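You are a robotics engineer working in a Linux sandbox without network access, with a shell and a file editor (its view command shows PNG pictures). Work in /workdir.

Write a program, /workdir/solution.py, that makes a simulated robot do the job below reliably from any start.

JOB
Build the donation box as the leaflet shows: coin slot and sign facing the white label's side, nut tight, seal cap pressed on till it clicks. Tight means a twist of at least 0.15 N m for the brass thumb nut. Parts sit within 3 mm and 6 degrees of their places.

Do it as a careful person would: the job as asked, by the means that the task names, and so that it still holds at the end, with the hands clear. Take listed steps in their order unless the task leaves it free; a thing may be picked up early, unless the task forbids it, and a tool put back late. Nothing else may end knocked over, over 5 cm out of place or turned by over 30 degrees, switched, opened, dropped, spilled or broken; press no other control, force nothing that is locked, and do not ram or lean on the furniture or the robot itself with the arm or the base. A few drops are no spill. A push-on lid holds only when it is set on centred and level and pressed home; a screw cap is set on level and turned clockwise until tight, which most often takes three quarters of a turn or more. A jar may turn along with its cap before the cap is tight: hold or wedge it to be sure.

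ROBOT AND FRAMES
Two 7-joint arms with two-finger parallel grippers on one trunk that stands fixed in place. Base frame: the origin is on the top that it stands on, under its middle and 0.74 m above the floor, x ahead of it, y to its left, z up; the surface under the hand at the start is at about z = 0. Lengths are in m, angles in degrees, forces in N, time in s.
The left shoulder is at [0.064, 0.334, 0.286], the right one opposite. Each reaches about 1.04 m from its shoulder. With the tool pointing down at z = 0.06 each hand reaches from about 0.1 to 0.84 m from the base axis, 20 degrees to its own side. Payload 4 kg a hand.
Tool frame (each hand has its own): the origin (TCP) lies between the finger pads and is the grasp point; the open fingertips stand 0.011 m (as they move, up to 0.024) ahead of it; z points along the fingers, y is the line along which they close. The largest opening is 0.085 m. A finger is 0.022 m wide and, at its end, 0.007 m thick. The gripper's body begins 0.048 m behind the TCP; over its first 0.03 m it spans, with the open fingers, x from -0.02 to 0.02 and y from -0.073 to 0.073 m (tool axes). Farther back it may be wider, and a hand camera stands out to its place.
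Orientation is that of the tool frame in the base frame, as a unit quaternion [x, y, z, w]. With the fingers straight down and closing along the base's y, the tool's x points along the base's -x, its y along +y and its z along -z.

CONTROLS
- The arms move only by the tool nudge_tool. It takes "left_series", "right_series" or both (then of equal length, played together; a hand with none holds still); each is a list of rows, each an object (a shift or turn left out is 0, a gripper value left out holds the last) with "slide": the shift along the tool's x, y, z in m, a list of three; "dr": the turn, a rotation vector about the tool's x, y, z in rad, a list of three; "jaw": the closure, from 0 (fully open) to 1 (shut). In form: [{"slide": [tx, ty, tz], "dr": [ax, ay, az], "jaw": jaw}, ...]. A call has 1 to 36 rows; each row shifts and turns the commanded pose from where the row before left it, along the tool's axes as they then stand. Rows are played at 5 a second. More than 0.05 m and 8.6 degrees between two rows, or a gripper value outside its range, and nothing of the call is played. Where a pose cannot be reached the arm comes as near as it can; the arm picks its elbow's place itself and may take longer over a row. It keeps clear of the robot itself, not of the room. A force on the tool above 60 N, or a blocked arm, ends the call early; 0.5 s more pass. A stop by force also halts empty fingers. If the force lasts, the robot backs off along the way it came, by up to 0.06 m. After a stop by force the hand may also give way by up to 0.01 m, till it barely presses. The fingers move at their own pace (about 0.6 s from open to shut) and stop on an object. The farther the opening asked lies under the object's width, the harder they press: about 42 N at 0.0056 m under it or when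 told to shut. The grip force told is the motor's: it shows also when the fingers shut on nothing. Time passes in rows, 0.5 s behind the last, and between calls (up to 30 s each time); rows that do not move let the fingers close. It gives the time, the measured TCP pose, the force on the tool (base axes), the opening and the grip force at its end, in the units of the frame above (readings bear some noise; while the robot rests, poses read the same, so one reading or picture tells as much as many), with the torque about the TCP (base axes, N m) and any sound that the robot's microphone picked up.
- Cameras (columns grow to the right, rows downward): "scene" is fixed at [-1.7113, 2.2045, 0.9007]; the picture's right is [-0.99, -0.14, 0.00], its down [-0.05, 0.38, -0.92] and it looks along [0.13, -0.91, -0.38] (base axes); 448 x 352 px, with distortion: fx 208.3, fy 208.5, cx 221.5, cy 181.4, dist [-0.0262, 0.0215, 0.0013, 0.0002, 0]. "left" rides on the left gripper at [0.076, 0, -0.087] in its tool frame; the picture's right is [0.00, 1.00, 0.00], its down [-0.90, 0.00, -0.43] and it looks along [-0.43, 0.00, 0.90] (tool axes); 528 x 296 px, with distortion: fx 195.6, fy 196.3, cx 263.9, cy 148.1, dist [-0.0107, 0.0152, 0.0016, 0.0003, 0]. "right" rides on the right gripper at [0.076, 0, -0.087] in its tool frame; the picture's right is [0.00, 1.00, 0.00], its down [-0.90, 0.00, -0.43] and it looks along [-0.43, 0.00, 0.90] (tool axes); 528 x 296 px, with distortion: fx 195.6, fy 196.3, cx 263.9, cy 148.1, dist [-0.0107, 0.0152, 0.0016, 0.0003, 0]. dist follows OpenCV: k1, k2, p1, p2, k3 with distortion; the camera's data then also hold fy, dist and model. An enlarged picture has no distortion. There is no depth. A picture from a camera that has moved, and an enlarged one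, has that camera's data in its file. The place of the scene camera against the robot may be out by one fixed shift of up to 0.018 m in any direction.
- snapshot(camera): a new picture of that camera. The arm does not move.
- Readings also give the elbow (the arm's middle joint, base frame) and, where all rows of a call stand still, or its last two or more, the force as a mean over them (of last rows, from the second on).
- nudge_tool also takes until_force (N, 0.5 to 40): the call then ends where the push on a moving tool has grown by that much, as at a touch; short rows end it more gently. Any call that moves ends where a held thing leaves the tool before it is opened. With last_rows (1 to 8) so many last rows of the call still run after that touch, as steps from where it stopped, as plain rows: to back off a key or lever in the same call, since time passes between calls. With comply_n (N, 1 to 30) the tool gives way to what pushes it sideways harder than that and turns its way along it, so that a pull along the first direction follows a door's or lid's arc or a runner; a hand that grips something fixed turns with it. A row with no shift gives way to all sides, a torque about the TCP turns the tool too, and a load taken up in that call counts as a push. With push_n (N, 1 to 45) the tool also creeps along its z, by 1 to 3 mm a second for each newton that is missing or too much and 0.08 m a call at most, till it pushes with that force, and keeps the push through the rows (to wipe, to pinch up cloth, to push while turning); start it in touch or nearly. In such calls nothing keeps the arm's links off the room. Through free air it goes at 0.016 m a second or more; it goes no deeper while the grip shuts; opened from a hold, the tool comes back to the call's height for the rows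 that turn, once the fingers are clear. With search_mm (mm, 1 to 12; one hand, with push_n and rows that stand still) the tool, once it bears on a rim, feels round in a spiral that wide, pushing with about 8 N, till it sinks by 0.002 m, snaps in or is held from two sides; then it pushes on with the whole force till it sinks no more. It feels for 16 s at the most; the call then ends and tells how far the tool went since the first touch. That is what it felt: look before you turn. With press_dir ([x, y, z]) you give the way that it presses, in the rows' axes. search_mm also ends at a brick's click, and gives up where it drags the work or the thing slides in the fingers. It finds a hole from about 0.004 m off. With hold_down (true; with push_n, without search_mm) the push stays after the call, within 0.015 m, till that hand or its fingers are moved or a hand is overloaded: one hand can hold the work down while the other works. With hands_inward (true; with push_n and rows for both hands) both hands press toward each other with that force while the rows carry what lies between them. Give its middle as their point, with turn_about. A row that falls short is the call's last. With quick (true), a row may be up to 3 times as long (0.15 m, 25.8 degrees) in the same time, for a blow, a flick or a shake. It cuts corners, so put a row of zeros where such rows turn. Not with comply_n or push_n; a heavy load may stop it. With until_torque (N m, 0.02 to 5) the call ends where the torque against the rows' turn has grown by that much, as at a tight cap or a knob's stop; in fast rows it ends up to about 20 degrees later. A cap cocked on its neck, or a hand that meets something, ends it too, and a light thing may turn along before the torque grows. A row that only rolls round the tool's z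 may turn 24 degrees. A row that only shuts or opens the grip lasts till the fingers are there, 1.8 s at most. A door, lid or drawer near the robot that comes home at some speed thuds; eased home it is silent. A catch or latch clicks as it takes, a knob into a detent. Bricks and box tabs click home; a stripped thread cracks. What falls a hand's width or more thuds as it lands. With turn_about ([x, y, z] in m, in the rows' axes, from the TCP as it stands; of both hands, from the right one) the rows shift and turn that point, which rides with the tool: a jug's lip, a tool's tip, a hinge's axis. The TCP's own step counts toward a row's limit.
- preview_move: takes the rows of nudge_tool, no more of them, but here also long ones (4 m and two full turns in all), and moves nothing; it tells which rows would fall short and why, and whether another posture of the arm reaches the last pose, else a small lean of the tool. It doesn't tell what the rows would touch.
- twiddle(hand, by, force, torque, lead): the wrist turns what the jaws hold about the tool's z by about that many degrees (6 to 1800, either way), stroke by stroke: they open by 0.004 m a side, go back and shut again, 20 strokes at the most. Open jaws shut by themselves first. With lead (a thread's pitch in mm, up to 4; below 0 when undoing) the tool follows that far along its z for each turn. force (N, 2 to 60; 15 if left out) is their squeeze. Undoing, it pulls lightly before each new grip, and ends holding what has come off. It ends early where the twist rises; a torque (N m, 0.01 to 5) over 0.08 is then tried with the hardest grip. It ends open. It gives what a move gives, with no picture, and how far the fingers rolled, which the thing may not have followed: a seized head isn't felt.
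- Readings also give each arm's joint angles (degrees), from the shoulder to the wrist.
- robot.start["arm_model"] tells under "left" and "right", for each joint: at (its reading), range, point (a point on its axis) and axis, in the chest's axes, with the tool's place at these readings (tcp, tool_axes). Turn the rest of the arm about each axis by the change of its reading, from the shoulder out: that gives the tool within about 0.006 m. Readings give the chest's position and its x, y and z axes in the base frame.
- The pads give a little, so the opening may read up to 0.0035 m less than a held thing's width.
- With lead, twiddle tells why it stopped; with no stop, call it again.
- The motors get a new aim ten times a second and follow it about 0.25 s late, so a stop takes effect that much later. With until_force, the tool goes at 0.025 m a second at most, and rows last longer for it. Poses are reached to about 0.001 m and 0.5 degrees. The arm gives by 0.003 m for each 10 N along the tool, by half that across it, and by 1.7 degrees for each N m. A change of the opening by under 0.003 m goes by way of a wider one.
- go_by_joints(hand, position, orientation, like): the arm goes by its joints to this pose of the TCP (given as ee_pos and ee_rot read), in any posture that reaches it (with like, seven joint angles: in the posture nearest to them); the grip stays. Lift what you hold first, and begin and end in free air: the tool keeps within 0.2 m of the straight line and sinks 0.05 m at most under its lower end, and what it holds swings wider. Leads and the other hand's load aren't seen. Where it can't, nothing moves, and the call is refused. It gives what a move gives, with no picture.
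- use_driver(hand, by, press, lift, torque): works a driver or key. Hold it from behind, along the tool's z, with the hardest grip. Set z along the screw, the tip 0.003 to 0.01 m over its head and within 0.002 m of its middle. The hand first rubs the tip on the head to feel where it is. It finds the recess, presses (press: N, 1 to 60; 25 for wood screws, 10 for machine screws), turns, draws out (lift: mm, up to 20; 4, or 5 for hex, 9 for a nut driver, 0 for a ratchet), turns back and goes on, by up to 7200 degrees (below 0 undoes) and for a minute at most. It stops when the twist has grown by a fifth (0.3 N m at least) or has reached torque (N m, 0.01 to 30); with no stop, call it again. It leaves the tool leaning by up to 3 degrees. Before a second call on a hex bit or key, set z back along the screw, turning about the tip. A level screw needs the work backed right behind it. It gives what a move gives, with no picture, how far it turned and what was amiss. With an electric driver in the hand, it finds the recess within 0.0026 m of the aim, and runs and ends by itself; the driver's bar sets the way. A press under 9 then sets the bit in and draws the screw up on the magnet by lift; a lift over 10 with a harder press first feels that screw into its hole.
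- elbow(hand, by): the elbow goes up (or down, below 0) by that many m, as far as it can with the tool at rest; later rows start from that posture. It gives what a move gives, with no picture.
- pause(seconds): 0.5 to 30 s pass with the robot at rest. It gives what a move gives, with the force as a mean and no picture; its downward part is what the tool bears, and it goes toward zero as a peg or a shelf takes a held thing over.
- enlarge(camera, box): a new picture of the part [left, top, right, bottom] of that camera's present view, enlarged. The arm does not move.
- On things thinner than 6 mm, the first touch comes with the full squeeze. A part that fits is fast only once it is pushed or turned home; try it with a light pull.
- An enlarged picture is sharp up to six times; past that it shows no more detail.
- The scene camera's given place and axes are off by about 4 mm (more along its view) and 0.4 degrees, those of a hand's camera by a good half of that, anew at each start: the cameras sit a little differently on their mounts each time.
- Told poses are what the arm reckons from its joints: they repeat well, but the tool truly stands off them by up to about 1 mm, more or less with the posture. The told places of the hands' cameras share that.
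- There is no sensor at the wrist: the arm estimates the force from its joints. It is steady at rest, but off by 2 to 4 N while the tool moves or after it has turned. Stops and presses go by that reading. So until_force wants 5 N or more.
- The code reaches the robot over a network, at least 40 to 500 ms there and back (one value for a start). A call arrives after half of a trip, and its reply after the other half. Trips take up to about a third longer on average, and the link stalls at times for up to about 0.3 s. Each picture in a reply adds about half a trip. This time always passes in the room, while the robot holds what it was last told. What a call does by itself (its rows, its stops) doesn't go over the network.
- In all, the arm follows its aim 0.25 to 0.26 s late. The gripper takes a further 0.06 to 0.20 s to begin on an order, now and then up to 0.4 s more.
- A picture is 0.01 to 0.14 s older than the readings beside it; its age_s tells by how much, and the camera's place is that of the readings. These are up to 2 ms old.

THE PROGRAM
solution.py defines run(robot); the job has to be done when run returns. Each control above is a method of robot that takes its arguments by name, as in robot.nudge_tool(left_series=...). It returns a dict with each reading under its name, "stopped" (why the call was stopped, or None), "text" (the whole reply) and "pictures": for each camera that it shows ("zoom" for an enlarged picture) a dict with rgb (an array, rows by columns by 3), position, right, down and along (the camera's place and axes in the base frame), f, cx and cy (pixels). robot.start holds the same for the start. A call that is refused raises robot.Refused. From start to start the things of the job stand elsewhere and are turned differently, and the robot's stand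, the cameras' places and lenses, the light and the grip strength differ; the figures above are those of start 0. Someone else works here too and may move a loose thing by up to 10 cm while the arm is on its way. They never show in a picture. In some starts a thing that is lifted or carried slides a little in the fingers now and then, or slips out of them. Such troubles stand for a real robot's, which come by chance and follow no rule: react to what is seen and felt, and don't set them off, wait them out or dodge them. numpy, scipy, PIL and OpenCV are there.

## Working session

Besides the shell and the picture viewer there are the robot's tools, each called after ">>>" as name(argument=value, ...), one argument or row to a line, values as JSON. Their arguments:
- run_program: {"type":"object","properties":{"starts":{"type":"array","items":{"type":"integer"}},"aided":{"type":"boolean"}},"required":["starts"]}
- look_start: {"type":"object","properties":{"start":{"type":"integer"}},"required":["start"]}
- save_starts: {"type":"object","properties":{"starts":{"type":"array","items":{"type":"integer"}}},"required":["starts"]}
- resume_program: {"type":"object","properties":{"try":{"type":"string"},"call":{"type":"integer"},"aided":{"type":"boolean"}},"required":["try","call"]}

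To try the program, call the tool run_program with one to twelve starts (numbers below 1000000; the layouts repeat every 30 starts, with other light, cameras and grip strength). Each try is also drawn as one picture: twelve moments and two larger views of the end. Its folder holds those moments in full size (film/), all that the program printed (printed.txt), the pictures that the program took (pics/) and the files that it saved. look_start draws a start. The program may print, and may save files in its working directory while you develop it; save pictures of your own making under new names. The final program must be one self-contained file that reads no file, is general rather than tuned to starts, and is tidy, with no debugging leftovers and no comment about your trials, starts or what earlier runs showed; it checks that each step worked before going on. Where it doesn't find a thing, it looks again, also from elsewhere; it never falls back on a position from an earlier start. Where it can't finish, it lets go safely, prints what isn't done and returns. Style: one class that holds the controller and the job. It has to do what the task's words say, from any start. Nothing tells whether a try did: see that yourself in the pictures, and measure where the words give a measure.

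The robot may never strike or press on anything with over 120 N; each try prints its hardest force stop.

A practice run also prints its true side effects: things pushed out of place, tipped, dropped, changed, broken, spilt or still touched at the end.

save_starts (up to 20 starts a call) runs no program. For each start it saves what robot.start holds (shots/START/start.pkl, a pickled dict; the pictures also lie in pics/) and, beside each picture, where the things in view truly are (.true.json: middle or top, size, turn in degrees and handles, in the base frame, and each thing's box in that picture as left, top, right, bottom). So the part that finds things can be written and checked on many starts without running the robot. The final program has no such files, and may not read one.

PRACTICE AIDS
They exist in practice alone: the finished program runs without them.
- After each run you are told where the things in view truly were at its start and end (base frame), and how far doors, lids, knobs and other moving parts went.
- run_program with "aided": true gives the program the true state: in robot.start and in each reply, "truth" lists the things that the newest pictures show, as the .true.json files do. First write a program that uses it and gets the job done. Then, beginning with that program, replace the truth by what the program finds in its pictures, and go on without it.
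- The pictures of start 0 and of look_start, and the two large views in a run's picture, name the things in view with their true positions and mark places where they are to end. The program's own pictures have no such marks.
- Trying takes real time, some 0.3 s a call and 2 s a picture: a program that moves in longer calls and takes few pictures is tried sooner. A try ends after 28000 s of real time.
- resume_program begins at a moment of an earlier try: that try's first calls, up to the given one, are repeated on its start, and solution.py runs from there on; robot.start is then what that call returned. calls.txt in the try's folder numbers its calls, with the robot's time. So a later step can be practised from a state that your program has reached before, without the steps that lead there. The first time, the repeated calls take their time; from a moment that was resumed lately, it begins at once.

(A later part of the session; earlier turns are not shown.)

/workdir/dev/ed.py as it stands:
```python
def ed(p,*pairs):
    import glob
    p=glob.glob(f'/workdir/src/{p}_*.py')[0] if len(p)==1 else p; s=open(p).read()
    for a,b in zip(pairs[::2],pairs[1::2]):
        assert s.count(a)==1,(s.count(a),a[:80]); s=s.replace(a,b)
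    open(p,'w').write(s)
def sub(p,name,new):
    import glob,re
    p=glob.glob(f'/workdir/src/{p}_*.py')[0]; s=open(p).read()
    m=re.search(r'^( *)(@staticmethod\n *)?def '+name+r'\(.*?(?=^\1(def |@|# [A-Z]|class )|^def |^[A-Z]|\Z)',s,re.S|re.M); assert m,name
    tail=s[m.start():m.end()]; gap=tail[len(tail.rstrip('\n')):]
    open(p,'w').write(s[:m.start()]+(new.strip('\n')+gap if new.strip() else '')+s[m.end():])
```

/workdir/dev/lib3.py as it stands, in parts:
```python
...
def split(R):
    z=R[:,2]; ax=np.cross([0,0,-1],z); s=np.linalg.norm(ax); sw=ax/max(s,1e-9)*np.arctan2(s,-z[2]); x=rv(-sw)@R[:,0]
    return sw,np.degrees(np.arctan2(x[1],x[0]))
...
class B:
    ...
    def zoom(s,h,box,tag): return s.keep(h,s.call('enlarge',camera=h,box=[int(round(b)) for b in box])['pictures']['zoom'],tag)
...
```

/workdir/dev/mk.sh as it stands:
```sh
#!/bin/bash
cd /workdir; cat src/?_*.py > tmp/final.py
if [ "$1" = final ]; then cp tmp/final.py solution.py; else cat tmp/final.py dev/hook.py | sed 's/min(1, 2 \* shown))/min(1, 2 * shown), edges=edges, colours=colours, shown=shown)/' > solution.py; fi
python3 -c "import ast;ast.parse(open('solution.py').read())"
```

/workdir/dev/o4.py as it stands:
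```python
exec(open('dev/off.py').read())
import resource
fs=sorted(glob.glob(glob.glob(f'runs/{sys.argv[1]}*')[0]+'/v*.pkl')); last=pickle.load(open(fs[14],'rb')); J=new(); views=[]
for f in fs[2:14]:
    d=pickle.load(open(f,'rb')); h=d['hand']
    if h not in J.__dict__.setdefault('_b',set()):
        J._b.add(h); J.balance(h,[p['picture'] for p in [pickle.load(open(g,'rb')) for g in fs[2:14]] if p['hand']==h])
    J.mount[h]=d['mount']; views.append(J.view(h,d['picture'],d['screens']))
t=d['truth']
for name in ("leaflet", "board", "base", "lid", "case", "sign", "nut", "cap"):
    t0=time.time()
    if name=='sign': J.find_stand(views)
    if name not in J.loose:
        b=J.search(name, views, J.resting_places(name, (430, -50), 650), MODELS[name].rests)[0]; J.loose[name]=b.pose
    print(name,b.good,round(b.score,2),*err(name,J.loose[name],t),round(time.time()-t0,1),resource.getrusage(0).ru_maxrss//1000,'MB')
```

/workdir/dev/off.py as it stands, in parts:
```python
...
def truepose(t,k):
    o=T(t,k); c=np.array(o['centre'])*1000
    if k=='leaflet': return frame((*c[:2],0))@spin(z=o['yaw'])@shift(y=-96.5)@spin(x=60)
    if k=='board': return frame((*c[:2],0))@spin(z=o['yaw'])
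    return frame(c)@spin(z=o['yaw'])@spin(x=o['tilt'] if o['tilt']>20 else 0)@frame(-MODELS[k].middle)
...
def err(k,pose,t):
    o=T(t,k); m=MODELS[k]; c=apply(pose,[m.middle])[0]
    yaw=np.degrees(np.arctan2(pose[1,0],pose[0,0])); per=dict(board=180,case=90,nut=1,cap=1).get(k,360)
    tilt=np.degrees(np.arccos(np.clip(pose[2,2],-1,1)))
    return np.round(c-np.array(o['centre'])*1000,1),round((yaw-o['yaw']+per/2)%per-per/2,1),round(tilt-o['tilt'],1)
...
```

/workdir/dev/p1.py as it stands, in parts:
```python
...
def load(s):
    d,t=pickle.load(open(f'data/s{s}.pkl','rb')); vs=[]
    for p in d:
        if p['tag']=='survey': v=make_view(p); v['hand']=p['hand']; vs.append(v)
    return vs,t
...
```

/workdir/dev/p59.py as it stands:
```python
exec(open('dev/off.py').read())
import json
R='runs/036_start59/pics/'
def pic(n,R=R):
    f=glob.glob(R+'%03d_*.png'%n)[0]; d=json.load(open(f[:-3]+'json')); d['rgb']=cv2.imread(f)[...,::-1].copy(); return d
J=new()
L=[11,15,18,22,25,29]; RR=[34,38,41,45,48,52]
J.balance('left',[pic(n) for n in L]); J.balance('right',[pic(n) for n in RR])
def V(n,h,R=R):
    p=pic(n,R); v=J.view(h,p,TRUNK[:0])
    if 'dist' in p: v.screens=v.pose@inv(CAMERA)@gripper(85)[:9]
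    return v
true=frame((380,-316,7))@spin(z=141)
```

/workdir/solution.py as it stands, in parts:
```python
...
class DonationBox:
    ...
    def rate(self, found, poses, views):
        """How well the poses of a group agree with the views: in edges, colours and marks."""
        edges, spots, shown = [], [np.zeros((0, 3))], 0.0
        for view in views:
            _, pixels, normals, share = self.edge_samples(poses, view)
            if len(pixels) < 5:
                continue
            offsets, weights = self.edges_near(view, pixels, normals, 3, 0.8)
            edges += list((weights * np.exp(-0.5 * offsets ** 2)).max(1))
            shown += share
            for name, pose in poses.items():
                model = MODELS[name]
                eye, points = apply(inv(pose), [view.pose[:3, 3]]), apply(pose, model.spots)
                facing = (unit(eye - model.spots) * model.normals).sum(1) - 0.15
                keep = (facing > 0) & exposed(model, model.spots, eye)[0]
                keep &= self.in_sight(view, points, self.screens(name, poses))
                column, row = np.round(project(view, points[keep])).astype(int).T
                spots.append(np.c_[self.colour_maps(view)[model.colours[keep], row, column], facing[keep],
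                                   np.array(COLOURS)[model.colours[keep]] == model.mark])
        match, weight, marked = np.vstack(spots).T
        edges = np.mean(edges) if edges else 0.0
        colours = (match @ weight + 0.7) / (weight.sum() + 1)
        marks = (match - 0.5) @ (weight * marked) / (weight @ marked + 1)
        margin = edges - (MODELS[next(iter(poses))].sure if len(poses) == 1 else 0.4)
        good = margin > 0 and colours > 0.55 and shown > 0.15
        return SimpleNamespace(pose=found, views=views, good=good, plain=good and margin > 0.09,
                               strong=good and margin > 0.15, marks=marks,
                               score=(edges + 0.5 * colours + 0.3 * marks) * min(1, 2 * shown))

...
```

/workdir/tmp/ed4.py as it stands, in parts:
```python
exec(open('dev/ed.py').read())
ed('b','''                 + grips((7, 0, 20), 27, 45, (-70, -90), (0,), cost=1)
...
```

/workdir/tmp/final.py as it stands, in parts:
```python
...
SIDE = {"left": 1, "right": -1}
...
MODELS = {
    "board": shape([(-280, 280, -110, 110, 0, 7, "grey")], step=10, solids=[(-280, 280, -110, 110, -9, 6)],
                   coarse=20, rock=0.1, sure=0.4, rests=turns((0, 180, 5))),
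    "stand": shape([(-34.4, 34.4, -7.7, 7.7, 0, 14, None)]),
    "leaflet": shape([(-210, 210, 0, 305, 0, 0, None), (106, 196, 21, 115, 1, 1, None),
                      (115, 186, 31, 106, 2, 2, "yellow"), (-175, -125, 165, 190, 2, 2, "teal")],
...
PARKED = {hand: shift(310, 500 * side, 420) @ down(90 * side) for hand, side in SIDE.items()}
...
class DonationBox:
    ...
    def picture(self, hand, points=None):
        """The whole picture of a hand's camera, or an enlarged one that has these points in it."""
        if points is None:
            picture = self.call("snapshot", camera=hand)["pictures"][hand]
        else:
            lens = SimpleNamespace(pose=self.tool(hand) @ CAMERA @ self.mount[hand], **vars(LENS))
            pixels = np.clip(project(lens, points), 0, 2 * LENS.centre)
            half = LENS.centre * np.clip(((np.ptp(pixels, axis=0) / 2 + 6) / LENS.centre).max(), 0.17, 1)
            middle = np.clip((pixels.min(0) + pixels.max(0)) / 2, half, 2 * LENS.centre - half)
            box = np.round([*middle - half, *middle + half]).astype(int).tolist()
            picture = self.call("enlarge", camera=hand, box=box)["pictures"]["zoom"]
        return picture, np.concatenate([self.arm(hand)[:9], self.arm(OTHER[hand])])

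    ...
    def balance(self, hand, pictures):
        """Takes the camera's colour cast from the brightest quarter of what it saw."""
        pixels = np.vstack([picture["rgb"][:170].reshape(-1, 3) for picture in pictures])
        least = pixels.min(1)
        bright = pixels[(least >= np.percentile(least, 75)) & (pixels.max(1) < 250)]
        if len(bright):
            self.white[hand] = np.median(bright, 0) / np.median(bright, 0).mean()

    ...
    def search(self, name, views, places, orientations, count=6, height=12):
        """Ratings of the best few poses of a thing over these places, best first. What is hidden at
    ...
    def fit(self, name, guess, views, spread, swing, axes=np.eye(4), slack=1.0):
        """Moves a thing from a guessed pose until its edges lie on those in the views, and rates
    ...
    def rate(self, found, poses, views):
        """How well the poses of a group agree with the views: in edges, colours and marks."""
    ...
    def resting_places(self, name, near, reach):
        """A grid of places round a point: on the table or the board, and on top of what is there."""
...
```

```bash
cd /workdir; grep -h "search board" runs/0[23]*/log.txt | awk '{print $7,$8,$15,$16,$17,$18,$19,$20,$21,$22}' | cut -c1-90 | sort | uniq | head -40; grep -n "def shape" -A32 src/a_geometry.py; cat > tmp/sv2.py <<'E'
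exec(open('dev/p59.py').read())
t={}
for c in ('left','right','scene'):
    for o in json.load(open(f'shots/29/pics/000_{c}.true.json'))['things']: t[o['name']]=o
for h,n in zip(SIDE,(7,8)):
    v=V(n,h); tool=PARKED[h]; f=J.fit("fingers", tool, [v], (2.5, 2.5, 4), 0.2, tool, slack=0.01); J.mount[h]=inv(v.pose) @ tool @ inv(f.pose) @ v.pose
for k in ('leaflet','board','base','lid','case'): J.loose[k]=truepose(t,k)
for LL,R2 in ((L,RR),([58,62,65,69,72],[77,81,84,87,91])):
    J.balance('left',[pic(n) for n in LL]); J.balance('right',[pic(n) for n in R2]); print(J.white)
    views=[V(n,'left') for n in LL]+[V(n,'right') for n in R2]
    for k in ('board','nut','cap'):
        r=J.fit(k,truepose(t,k),views,2,2); print(k,r.good,round(r.edges,2),round(r.colours,2),[round(J.rate(r.pose,{k:r.pose},[v]).colours,2) for v in r.views])
    for b in J.search('nut', views, J.resting_places('nut', (430, -50), 650), MODELS['nut'].rests)[:4]: print('  ',b.good,round(b.edges,2),round(b.colours,2),*err('nut',b.pose,t))
E
python3 tmp/sv2.py | sed 's/np.float64//g'
```

```text
e0.68 c0.82 t0.1 ERR[0.4, 1.3, -7.6] y0.1 t0.1 | 1.09(180)
e0.68 c0.82 t0.1 ERR[1.2, 0.9, -7.6] y0.2 t0.1 | 1.09(180)
e0.68 c0.83 t0.0 ERR[0.3, -0.3, -7.5] y0.1 t0.0 | 1.10(180)
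e0.69 c0.80 t0.1 ERR[0.1, 0.7, -7.5] y0.1 t0.1 | 1.09(180)
e0.70 c0.80 t0.0 ERR[2.0, 1.1, -7.5] y0.0 t0.0 | 0.81(198)
e0.73 c0.80 t0.0 ERR[0.1, -0.3, -7.5] y-0.1 t0.0 | 0.78(199)
e0.73 c0.80 t0.0 ERR[0.4, -0.3, -7.5] y0.0 t0.0 | 0.78(199)
e0.73 c0.86 t0.1 ERR[-0.6, 1.2, -7.5] y0.2 t0.1 | 0.82(188)
e0.74 c0.86 t0.0 ERR[0.0, 0.2, -7.5] y0.5 t0.0 | 0.85(188)
e0.74 c0.87 t0.0 ERR[0.1, 0.1, -7.5] y0.5 t0.0 | 0.85(189)
e0.75 c0.72 t0.1 ERR[-0.4, -1.8, -7.6] y-0.1 t0.1 | 1.11(180)
e0.75 c0.92 t0.0 ERR[1.7, 0.8, -7.5] y0.0 t0.0 | 0.86(216)
e0.76 c0.60 t0.1 ERR[-0.7, -0.1, -7.6] y-0.1 t0.1 | 0.76(241)
e0.76 c0.65 t0.0 ERR[0.4, 1.3, -7.6] y0.0 t0.0 | 0.80(215)
e0.76 c0.66 t0.0 ERR[0.4, 1.1, -7.6] y0.0 t0.0 | 0.81(215)
e0.76 c0.66 t0.0 ERR[0.4, 1.3, -7.6] y0.0 t0.0 | 0.81(215)
e0.76 c0.70 t0.0 ERR[-0.6, 1.0, -7.6] y-0.0 t0.0 | 0.76(241)
e0.76 c0.71 t0.0 ERR[-0.5, 0.4, -7.6] y-0.1 t0.0 | 0.76(226)
e0.76 c0.72 t0.0 ERR[-0.4, 0.5, -7.6] y-0.1 t0.0 | 0.77(241)
e0.76 c0.76 t0.0 ERR[0.4, -0.1, -7.5] y-0.1 t0.0 | 0.84(241)
e0.76 c0.78 t0.0 ERR[0.3, 2.2, -7.5] y-0.0 t0.0 | 1.15(180)
e0.77 c0.67 t0.1 ERR[1.6, 0.2, -7.5] y0.1 t0.1 | 1.10(180)
e0.78 c0.62 t0.1 ERR[0.0, 0.3, -7.6] y-0.1 t0.1 | 0.79(191)
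e0.78 c0.73 t0.1 ERR[0.1, 1.5, -7.5] y-0.1 t0.1 | 0.78(230)
e0.78 c0.73 t0.1 ERR[0.3, 0.9, -7.6] y-0.0 t0.1 | 0.77(230)
e0.79 c0.60 t0.0 ERR[-0.1, 1.5, -7.6] y0.1 t0.0 | 0.77(240)
e0.80 c0.87 t0.1 ERR[0.6, -0.7, -7.5] y0.0 t0.1 | 0.89(188)
99:def shape(blocks=(), drums=(), rings=(), lines=(), step=3.0, solids=None, clear=False, **more):
100-    """A model from blocks (x0, x1, y0, y1, z0, z1, colour), drums (radius, z0, z1, colour), rings
101-    (radius, z) and lines: points along its edges, spots of known colour and boxes round it."""
102-    lines, rings, spots, edges = list(lines), list(rings), [], []
103-    for *limits, colour in blocks:
104-        span = np.reshape(limits, (3, 2))
105-        corners = sorted(set(product(*span)))
106-        lines += [(a, b) for a in corners for b in corners if a < b and np.equal(a, b).sum() == 2]
107-        inner = [np.linspace(a, b, 2 * int((b - a) / (4 * step) + 0.6) + 1)[1::2] for a, b in span]
108-        for axis, side in product(range(3 if colour else 0), (0, 1)):
109-            out = np.eye(3)[axis] * (2 * side - 1)
110-            face = lattice(*inner[:axis], [span[axis, side]], *inner[axis + 1:])
111-            spots += [(*spot + 0.1 * out, *out, COLOURS.index(colour)) for spot in face]
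112-    for radius, low, high, colour in drums:
113-        rings += [(radius, low), (radius, high)]
114-        for turn in np.arange(10 if colour else 0) * np.pi / 5:
115-            x, y, index = radius * np.cos(turn), radius * np.sin(turn), COLOURS.index(colour)
116-            spots += [(0.75 * x, 0.75 * y, low, 0, 0, -1, index), (0.75 * x, 0.75 * y, high, 0, 0, 1, index),
117-                      (x, y, (low + high) / 2, x / radius, y / radius, 0, index)]
118-    for a, b in np.array(lines, float).reshape(-1, 2, 3):
119-        count = int(round(norm(b - a) / step))
120-        edges += [(a + (b - a) * (i + 0.5) / count, unit(b - a)) for i in range(count)]
121-    for radius, z in rings:
122-        for turn in np.linspace(0, 2 * np.pi, max(12, int(6 * radius / step)), endpoint=False):
123-            c, s = np.cos(turn), np.sin(turn)
124-            edges.append(((radius * c, radius * s, z), (-s, c, 0)))
125-    points, tangents = np.array(edges).swapaxes(0, 1)
126-    spots, span = np.reshape(spots, (-1, 7)), np.array([points.min(0), points.max(0)])
127-    return SimpleNamespace(
128-        points=points, tangents=tangents, step=step, drums=drums, clear=clear,
129-        blocks=[] if clear else [np.reshape(block[:6], (3, 2)).T for block in blocks],
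130-        solids=boxes(*(solids or [*blocks, *[(-r, r, -r, r, a, b) for r, a, b, _ in drums]])),
131-        spots=spots[:, :3], normals=spots[:, 3:6], colours=spots[:, 6].astype(int),
{'left': array([1.01, 0.99, 0.99]), 'right': array([0.97, 1.  , 1.03])}
board True 0.79 0.58 [(0.77), (0.79), (0.79), (0.78), (0.82), (0.8), (0.49), (0.45), (0.32), (0.4), (0.52), (0.42)]
nut False 0.65 0.5 [(0.69), (0.7), (0.47), (0.58), (0.7), (0.7), (0.09), (0.94), (0.7), (0.7), (0.84), (0.12)]
cap True 0.67 0.56 [(0.7), (0.7), (0.44), (0.7), (0.7), (0.7), (0.53), (0.7), (0.7), (0.7), (0.83), (0.37)]
   True 0.5 0.79 [-393.   320.8   17.9] 0.5 68.9
   False 0.45 0.97 [-358.4  270.2    1.6] -0.4 64.7
   False 0.48 0.9 [-391.   319.4   15.4] -0.1 65.3
   False 0.66 0.53 [ 1.3 -0.7 -0.3] -0.1 4.0
{'left': array([0.99, 1.  , 1.02]), 'right': array([0.97, 1.  , 1.03])}
board False 0.8 0.52 [(0.56), (0.51), (0.5), (0.83), (0.7), (0.55), (0.42), (0.47), (0.65), (0.66)]
nut True 0.67 0.91 [(0.7), (0.7), (0.91), (0.88), (0.7), (0.95), (0.7), (0.94), (0.76), (0.89)]
cap True 0.69 0.71 [(0.7), (0.7), (0.84), (0.9), (0.7), (0.6), (0.7), (0.7), (0.81), (0.45)]
   True 0.68 0.91 [-0.6 -1.4 -1.9] -0.1 5.4
   True 0.54 0.89 [-0.3 -2.1  5.9] -0.3 173.4
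   True 0.55 0.76 [ 3.3 -9.7 -1.9] -0.2 68.9
   True 0.55 0.68 [-1.5 -9.  -0.2] -0.3 68.9
```

```bash
cd /workdir; python3 - <<'E'
exec(open('dev/ed.py').read())
ed('d','good = margin > 0 and colours > 0.55 and shown > 0.15','good = margin > 0 and colours + 0.6 * margin > 0.55 and shown > 0.15')
E
(python3 dev/o4.py 030_start24 > tmp/c0.txt 2>&1 &  python3 dev/o4.py 030_start11 > tmp/c1.txt 2>&1; wait); cat tmp/c0.txt tmp/c1.txt; dev/mk.sh final; cp solution.py tmp/final_v3.py; diff tmp/final_v2.py solution.py
```

```text
leaflet True 1.12 [-22.4  -0.9  -0.5] -0.1 60.3 10.0 327 MB
board True 1.18 [ 0.4 -0.3 -7.5] 0.0 0.0 6.6 327 MB
base True 1.37 [ 0.1 -0.  -0.3] -0.5 0.0 5.8 350 MB
lid True 1.3 [ 0.1 -0.5 -1. ] 0.3 2.2 10.1 350 MB
case True 0.82 [ 0.4  0.1 -0.9] 1.4 0.4 26.7 365 MB
sign True 0.82 [-0.2 -0.4 -0. ] -0.3 0.3 1.8 365 MB
nut True 1.1 [-0.4 -0.8 -2.5] 0.0 2.7 8.1 365 MB
cap True 1.09 [ 1.7 -0.5 -1.5] 0.3 4.6 8.0 365 MB
leaflet True 1.13 [ 2.3 21.3 -0.4] -0.3 59.9 9.4 323 MB
board True 1.12 [ 1.3  0.9 -7.6] 0.2 0.1 8.0 325 MB
base True 1.34 [-0.2  0.7  0.4] 0.5 0.3 5.4 340 MB
lid True 1.15 [ 0.5  1.  -0.6] 0.5 -2.4 11.0 340 MB
case True 0.87 [0.8 1.2 0.5] 1.0 0.4 30.5 364 MB
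sign True 0.87 [0.6 1.6 0.5] 0.1 0.7 2.1 364 MB
nut True 0.94 [-0.8  1.3 -8.5] -0.1 -171.9 10.4 364 MB
cap True 1.02 [ 0.1  0.9 -2.1] -0.5 89.7 7.5 364 MB
787c787,788
<         """Offsets along the normals and weights of the four strongest edges near each pixel."""
---
>         """Offsets along the normals and weights of the four strongest edges near each pixel.
>         A grainy picture is averaged farther along the edge, so that faint edges still count."""
788a790
>         stretch = np.clip(grain / 0.5, 1, 1.8)
793c795
<         aside = normals[:, None, ::-1] * (-1, 1) * max(1, sigma)
---
>         aside = normals[:, None, ::-1] * (-1, 1) * max(stretch ** 1.5, sigma)
796c798
<         slope = norm(profile[:, 2:] - profile[:, :-2], axis=2) / (2 * step * grain)
---
>         slope = norm(profile[:, 2:] - profile[:, :-2], axis=2) * stretch / (2 * step * grain)
905c907
<         good = margin > 0 and colours > 0.55 and shown > 0.15
---
>         good = margin > 0 and colours + 0.6 * margin > 0.55 and shown > 0.15
```

>>> run_program(
  starts=[59,37,40,41,43,45,46],
)

```text
start 59: the program ran to its end; ended at 1139 s after 503 calls; force stops 0; side effects: none; picture: runs/037_start59/film.png
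truly, at the start (base frame, m): donation box base middle [0.508, -0.181, 0.093], turned -138.0 degrees; clear coin case middle [0.38, -0.316, 0.062], turned 141.0 degrees; coin slot lid middle [0.23, 0.003, 0.02], turned 48.0 degrees; appeal sign middle [0.124, -0.103, 0.055], turned 135.0 degrees; brass thumb nut middle [0.583, -0.31, 0.013], turned 137.0 degrees; red seal cap middle [0.583, -0.443, 0.009], turned -174.0 degrees; donation box leaflet middle [0.339, -0.611, 0.133], turned 131.0 degrees; grey work board middle [0.3, -0.209, 0.011], turned 135.0 degrees
truly, at the end (base frame, m): donation box base middle [0.313, -0.155, 0.096], turned -137.0 degrees; clear coin case middle [0.313, -0.156, 0.086], turned 133.0 degrees; coin slot lid middle [0.313, -0.156, 0.147], turned -137.0 degrees; appeal sign middle [0.336, -0.18, 0.195], turned -137.0 degrees; brass thumb nut middle [0.313, -0.155, 0.16], turned 170.0 degrees; red seal cap middle [0.313, -0.155, 0.184], turned -114.0 degrees; donation box leaflet middle [0.339, -0.611, 0.133], turned 131.0 degrees
Setback: the base has left the fingers.
Setback: the lid has left the fingers.
Setback: the cap has left the fingers.
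The donation box is built.

start 37: the program ran to its end; ended at 947 s after 443 calls; force stops 0; side effects: none; picture: runs/037_start37/film.png
truly, at the start (base frame, m): donation box base middle [0.136, -0.159, 0.093], turned 95.0 degrees; clear coin case middle [0.309, 0.044, 0.062], turned -84.0 degrees; coin slot lid middle [0.26, -0.352, 0.02], turned 17.0 degrees; appeal sign middle [0.341, -0.288, 0.055], turned -90.0 degrees; grey work board middle [0.29, -0.088, 0.011], turned -90.0 degrees; donation box leaflet middle [0.567, 0.169, 0.133], turned -93.0 degrees; sponge middle [0.76, -0.15, 0.076]; battery middle [0.838, -0.1, 0.085], turned -137.0 degrees; battery middle [0.838, -0.14, 0.085], turned -113.0 degrees
truly, at the end (base frame, m): donation box base middle [0.32, -0.121, 0.096], turned 94.0 degrees; clear coin case middle [0.32, -0.121, 0.086], turned -86.0 degrees; coin slot lid middle [0.32, -0.121, 0.147], turned 95.0 degrees; appeal sign middle [0.287, -0.124, 0.195], turned 95.0 degrees; brass thumb nut middle [0.32, -0.121, 0.16], turned -171.0 degrees; red seal cap middle [0.32, -0.121, 0.184], turned -127.0 degrees
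Setback: the lid does not go on to its seat.
The donation box is built.

start 40: the program ran to its end; ended at 1124 s after 484 calls; force stops 0; side effects: none; picture: runs/037_start40/film.png
truly, at the start (base frame, m): donation box base middle [0.206, 0.001, 0.096], turned -89.0 degrees; clear coin case middle [0.26, 0.133, 0.062], turned -83.0 degrees; appeal sign middle [0.293, -0.199, 0.055], turned -89.0 degrees; donation box leaflet middle [0.508, 0.285, 0.133], turned -84.0 degrees; book middle [0.801, -0.373, 0.126], turned -87.0 degrees; book middle [0.796, -0.372, 0.102], turned -92.0 degrees; candlestick middle [0.81, -0.2, 0.138], turned 180.0 degrees; sponge middle [0.71, -0.05, 0.076]; book middle [0.801, -0.374, 0.075], turned -90.0 degrees; grey work board middle [0.241, 0.001, 0.011], turned -89.0 degrees
truly, at the end (base frame, m): donation box base middle [0.206, 0.0, 0.096], turned -89.0 degrees; clear coin case middle [0.207, 0.0, 0.086], turned -89.0 degrees; coin slot lid middle [0.207, 0.0, 0.147], turned -89.0 degrees; appeal sign middle [0.24, 0.0, 0.195], turned -89.0 degrees; brass thumb nut middle [0.206, 0.0, 0.16], turned -124.0 degrees; red seal cap middle [0.206, 0.0, 0.184], turned -73.0 degrees; donation box leaflet middle [0.508, 0.285, 0.133], turned -84.0 degrees
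Setback: the nut has left the fingers.
Setback: the nut cannot be handed over as it was held.
Setback: the nut cannot be handed over as it was held.
Setback: the nut cannot be handed over as it was held.
The donation box is built.

start 41: the program ran to its end; ended at 967 s after 374 calls; force stops 0; side effects: none; picture: runs/037_start41/film.png
truly, at the start (base frame, m): donation box base middle [0.521, 0.168, 0.093], turned -17.0 degrees; clear coin case middle [0.642, -0.005, 0.062], turned -174.0 degrees; coin slot lid middle [0.268, -0.107, 0.018], turned -178.0 degrees; appeal sign middle [0.31, -0.035, 0.055], turned -180.0 degrees; brass thumb nut middle [0.766, 0.191, 0.013], turned -21.0 degrees; red seal cap middle [0.494, -0.166, 0.009], turned -18.0 degrees; grey work board middle [0.51, 0.015, 0.011], turned -180.0 degrees; sponge middle [0.45, -0.46, 0.076]
truly, at the end (base frame, m): donation box base middle [0.481, 0.045, 0.096], turned -17.0 degrees; clear coin case middle [0.481, 0.045, 0.086], turned -106.0 degrees; coin slot lid middle [0.481, 0.044, 0.147], turned -16.0 degrees; appeal sign middle [0.49, 0.076, 0.195], turned -17.0 degrees; brass thumb nut middle [0.481, 0.045, 0.16], turned 2.0 degrees; red seal cap middle [0.481, 0.045, 0.184], turned 48.0 degrees; candlestick middle [0.3, -0.56, 0.138], turned 90.0 degrees; book middle [0.128, -0.552, 0.126], turned -177.0 degrees; china owl middle [0.27, -0.69, 0.114], turned 90.0 degrees; book middle [0.129, -0.546, 0.102], turned 178.0 degrees; battery middle [0.46, -0.538, 0.085], turned 157.0 degrees; sponge middle [0.45, -0.46, 0.076]; battery middle [0.46, -0.574, 0.085], turned 121.0 degrees; battery middle [0.46, -0.61, 0.085], turned 109.0 degrees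; battery middle [0.5, -0.538, 0.085], turned 133.0 degrees; battery middle [0.5, -0.574, 0.085], turned 124.0 degrees
truly, parts that move: battery tester contact slider slides from 0 (shut) to 13 (open) mm: -0 at the start, -0 to -0 on the way, -0 at the end
The donation box is built.

start 43: the program ran to its end; ended at 1146 s after 497 calls; force stops 0; side effects: none; picture: runs/037_start43/film.png
truly, at the start (base frame, m): donation box base middle [0.3, 0.06, 0.096], turned -90.0 degrees; clear coin case middle [0.355, 0.192, 0.062], turned -84.0 degrees; coin slot lid middle [0.304, -0.196, 0.02], turned -142.0 degrees; appeal sign middle [0.385, -0.14, 0.055], turned -90.0 degrees; red seal cap middle [0.486, 0.186, 0.009], turned 114.0 degrees; donation box leaflet middle [0.626, 0.245, 0.133], turned -92.0 degrees; grey work board middle [0.335, 0.06, 0.011], turned -90.0 degrees
truly, at the end (base frame, m): donation box base middle [0.3, 0.06, 0.096], turned -90.0 degrees; clear coin case middle [0.3, 0.06, 0.086], turned -90.0 degrees; coin slot lid middle [0.3, 0.059, 0.147], turned -90.0 degrees; appeal sign middle [0.333, 0.059, 0.195], turned -90.0 degrees; brass thumb nut middle [0.3, 0.06, 0.16], turned 147.0 degrees; red seal cap middle [0.3, 0.06, 0.184], turned 72.0 degrees
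Setback: the case has left the fingers.
Setback: the fingers did not get hold of the nut.
Setback: the nut has left the fingers.
Setback: the sign does not sit on its seat.
The donation box is built.

start 45: the program ran to its end; ended at 748 s after 318 calls; force stops 0; side effects: none; picture: runs/037_start45/film.png
truly, at the start (base frame, m): donation box base middle [0.51, 0.05, 0.096], turned -180.0 degrees; clear coin case middle [0.652, 0.181, 0.055], turned 122.0 degrees; coin slot lid middle [0.287, 0.033, 0.02], turned -87.0 degrees; appeal sign middle [0.31, -0.035, 0.055], turned -180.0 degrees; brass thumb nut middle [0.567, -0.121, 0.013], turned 32.0 degrees; red seal cap middle [0.572, 0.143, 0.009], turned 155.0 degrees; grey work board middle [0.51, 0.015, 0.011], turned -180.0 degrees; sponge middle [0.45, -0.46, 0.076]
truly, at the end (base frame, m): donation box base middle [0.48, 0.018, 0.096], turned 180.0 degrees; clear coin case middle [0.479, 0.018, 0.086], turned -180.0 degrees; coin slot lid middle [0.48, 0.018, 0.147], turned -180.0 degrees; appeal sign middle [0.479, -0.015, 0.195], turned -180.0 degrees; brass thumb nut middle [0.48, 0.018, 0.16], turned -14.0 degrees; red seal cap middle [0.48, 0.018, 0.184], turned -110.0 degrees; candlestick middle [0.3, -0.56, 0.138], turned 90.0 degrees; book middle [0.128, -0.552, 0.126], turned -177.0 degrees; china owl middle [0.27, -0.69, 0.114], turned 90.0 degrees; book middle [0.129, -0.546, 0.102], turned 178.0 degrees; battery middle [0.46, -0.538, 0.085], turned 157.0 degrees; sponge middle [0.45, -0.46, 0.076]; battery middle [0.46, -0.574, 0.085], turned 121.0 degrees; battery middle [0.46, -0.61, 0.085], turned 109.0 degrees; battery middle [0.5, -0.538, 0.085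], turned 133.0 degrees; battery middle [0.5, -0.574, 0.085], turned 124.0 degrees
truly, parts that move: battery tester contact slider slides from 0 (shut) to 13 (open) mm: -0 at the start, -0 to -0 on the way, -0 at the end
The donation box is built.

start 46: the program ran to its end; ended at 848 s after 386 calls; force stops 0; side effects: none; picture: runs/037_start46/film.png
truly, at the start (base frame, m): donation box base middle [0.51, 0.05, 0.096], turned -180.0 degrees; clear coin case middle [0.642, -0.005, 0.062], turned -174.0 degrees; coin slot lid middle [0.299, 0.079, 0.02], turned -177.0 degrees; appeal sign middle [0.31, -0.035, 0.055], turned -180.0 degrees; brass thumb nut middle [0.767, 0.182, 0.013], turned -18.0 degrees; red seal cap middle [0.586, -0.112, 0.009], turned 41.0 degrees; grey work board middle [0.51, 0.015, 0.011], turned -180.0 degrees; donation box leaflet middle [0.756, -0.263, 0.133], turned 177.0 degrees
truly, at the end (base frame, m): donation box base middle [0.51, 0.05, 0.096], turned 180.0 degrees; clear coin case middle [0.51, 0.05, 0.086], turned 180.0 degrees; coin slot lid middle [0.51, 0.05, 0.147], turned 180.0 degrees; appeal sign middle [0.51, 0.017, 0.195], turned 179.0 degrees; brass thumb nut middle [0.51, 0.05, 0.16], turned -88.0 degrees; red seal cap middle [0.51, 0.05, 0.184], turned -23.0 degrees; candlestick middle [0.3, -0.56, 0.138], turned 90.0 degrees; book middle [0.128, -0.552, 0.126], turned -177.0 degrees; china owl middle [0.27, -0.69, 0.114], turned 90.0 degrees; book middle [0.129, -0.546, 0.102], turned 178.0 degrees; battery middle [0.46, -0.538, 0.085], turned 157.0 degrees; sponge middle [0.45, -0.46, 0.076]; battery middle [0.46, -0.574, 0.085], turned 121.0 degrees; battery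 middle [0.46, -0.61, 0.085], turned 109.0 degrees; battery middle [0.5, -0.538, 0.085], turned 133.0 degrees; battery middle [0.5, -0.574, 0.085], turned 124.0 degrees
truly, parts that move: battery tester contact slider slides from 0 (shut) to 13 (open) mm: -0 at the start, -0 to -0 on the way, -0 at the end
Setback: the case is not where it was.
The donation box is built.
```

View /workdir/runs/037_start40/film.png

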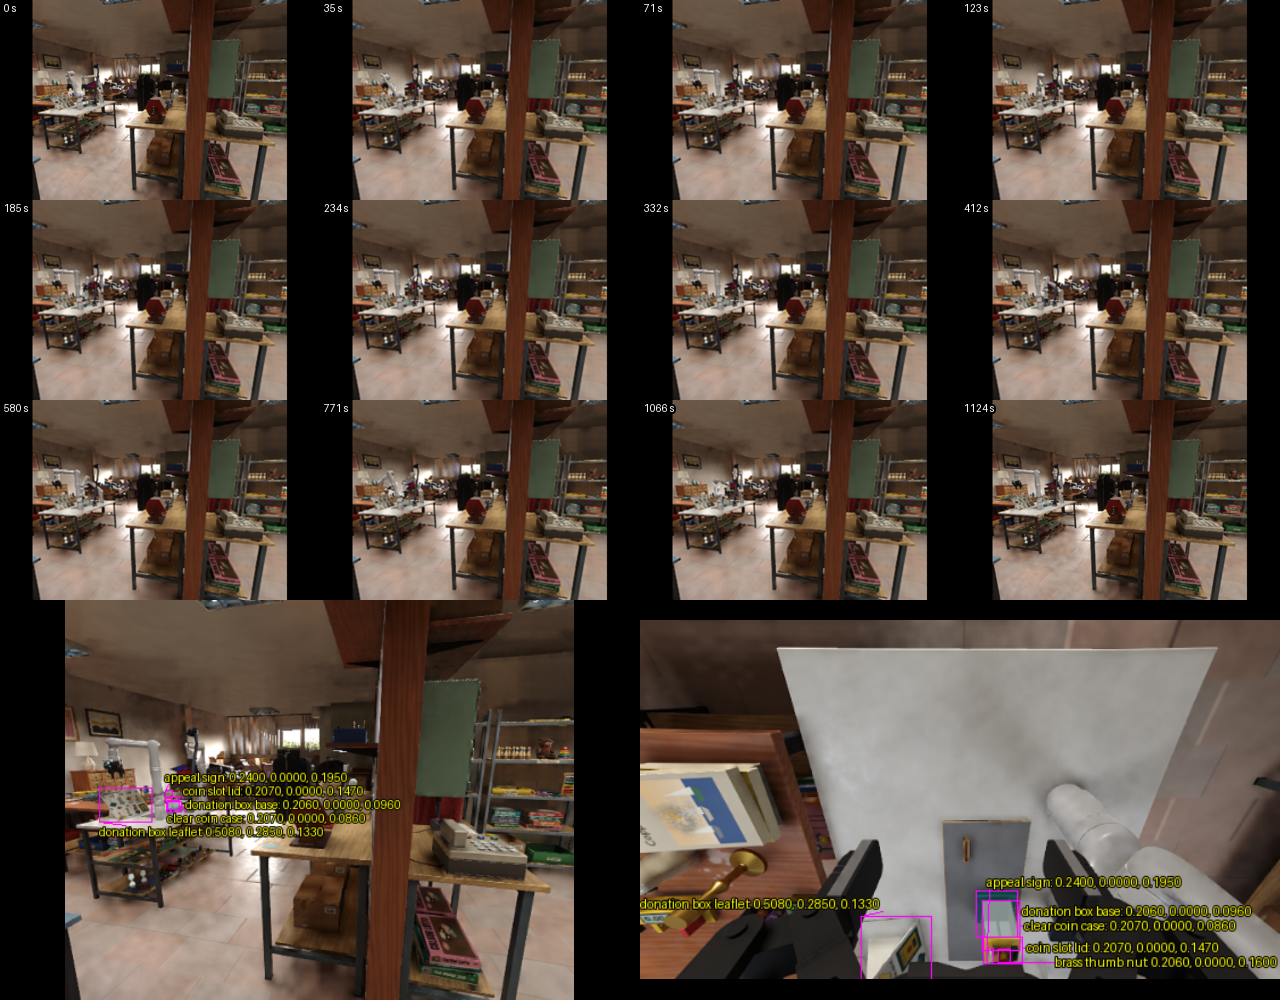

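```bash
cd /workdir; ls runs/037_start40/film; awk '{print $1,$2,$4}' runs/037_start40/calls.txt | grep -E "enlarge|twiddle|snapshot" | tr '\n' ';' | sed 's/enlarge/e/g; s/snapshot/s/g'; ls runs/037_start40/pics/*zoom.png | wc -l
```

```text
00_0s.png
01_35s.png
02_71s.png
03_123s.png
04_185s.png
05_234s.png
06_332s.png
07_412s.png
08_580s.png
09_771s.png
10_1066s.png
11_1124s.png
5 23.6 e;6 23.8 e;9 26.5 s;12 29.6 s;15 32.6 s;18 35.6 s;21 38.6 s;24 41.9 s;28 49.8 s;31 52.9 s;34 56.3 s;37 59.3 s;40 62.2 s;43 65.7 s;48 107.8 e;51 112.1 e;55 125.3 e;61 144.6 e;64 153.5 e;70 172.8 e;79 189.8 e;80 190.0 e;83 198.2 e;84 198.4 e;89 203.1 e;90 203.3 e;92 205.0 e;93 205.2 e;98 212.0 e;99 212.2 e;102 215.3 e;103 215.5 e;110 233.3 e;113 239.2 e;119 252.1 e;128 270.0 e;129 270.2 e;134 277.4 e;135 277.6 e;138 280.5 e;139 280.7 e;146 296.4 e;149 300.5 e;155 314.4 e;168 340.8 e;171 345.3 e;176 356.2 e;179 360.4 e;182 366.1 e;185 370.4 e;188 377.7 e;191 387.1 e;197 405.1 e;210 436.9 e;213 440.8 e;218 452.3 e;222 463.2 e;228 484.0 e;243 517.4 e;246 521.6 e;251 533.0 e;255 544.0 e;261 564.9 e;278 603.5 e;281 607.8 e;286 619.7 e;289 624.7 e;295 635.8 e;305 657.5 e;306 657.6 e;309 659.9 e;310 660.1 e;314 664.9 e;315 665.1 e;317 668.0 e;318 668.2 e;324 677.1 e;325 677.3 e;328 680.5 e;329 680.7 e;340 706.9 e;341 707.0 e;345 770.6 twiddle;348 773.4 e;349 773.6 e;354 839.2 twiddle;357 842.0 e;358 842.2 e;362 907.3 twiddle;365 910.0 e;366 910.2 e;370 927.9 twiddle;373 930.5 e;374 930.7 e;380 949.3 twiddle;383 951.9 e;384 952.1 e;392 968.7 e;396 978.9 e;402 994.6 e;412 1010.8 e;413 1011.0 e;417 1014.1 e;418 1014.3 e;422 1017.3 e;423 1017.5 e;428 1023.9 e;429 1024.1 e;437 1043.6 e;440 1048.2 e;446 1065.7 e;455 1081.3 e;456 1081.5 e;461 1086.8 e;462 1087.0 e;464 1089.2 e;465 1089.4 e;472 1107.7 e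;473 1107.9 e;476 1111.1 e;477 1111.3 e;478 1112.0 e;479 1112.3 e;106
```

```bash
cd /workdir; cat > tmp/mont.py <<'E'
import cv2,glob,numpy as np,sys
def zs(r): return sorted(glob.glob(f'runs/{r}/pics/*zoom.png'),key=lambda f:int(f.split('/')[-1].split('_')[0]))
def mont(fs,out,n=5,w=384):
    ims=[]
    for f in fs:
        im=cv2.imread(f); im=cv2.resize(im,(w,w*9//16),interpolation=cv2.INTER_AREA); cv2.putText(im,f.split('/')[1][-2:]+':'+f.split('/')[-1][:3],(5,20),0,0.6,(0,0,255),2); ims.append(im)
    while len(ims)%n: ims.append(np.zeros_like(ims[0]))
    cv2.imwrite(out,np.vstack([np.hstack(ims[i:i+n]) for i in range(0,len(ims),n)]))
if __name__=='__main__':
    mont(zs('037_start40')[27:57],'tmp/m.png')
    mont(sum([zs(r[5:])[-2:] for r in sorted(glob.glob('runs/037_*'))],[]),'tmp/m2.png',4,480)
E
python3 tmp/mont.py
```

```text
(no output)
```

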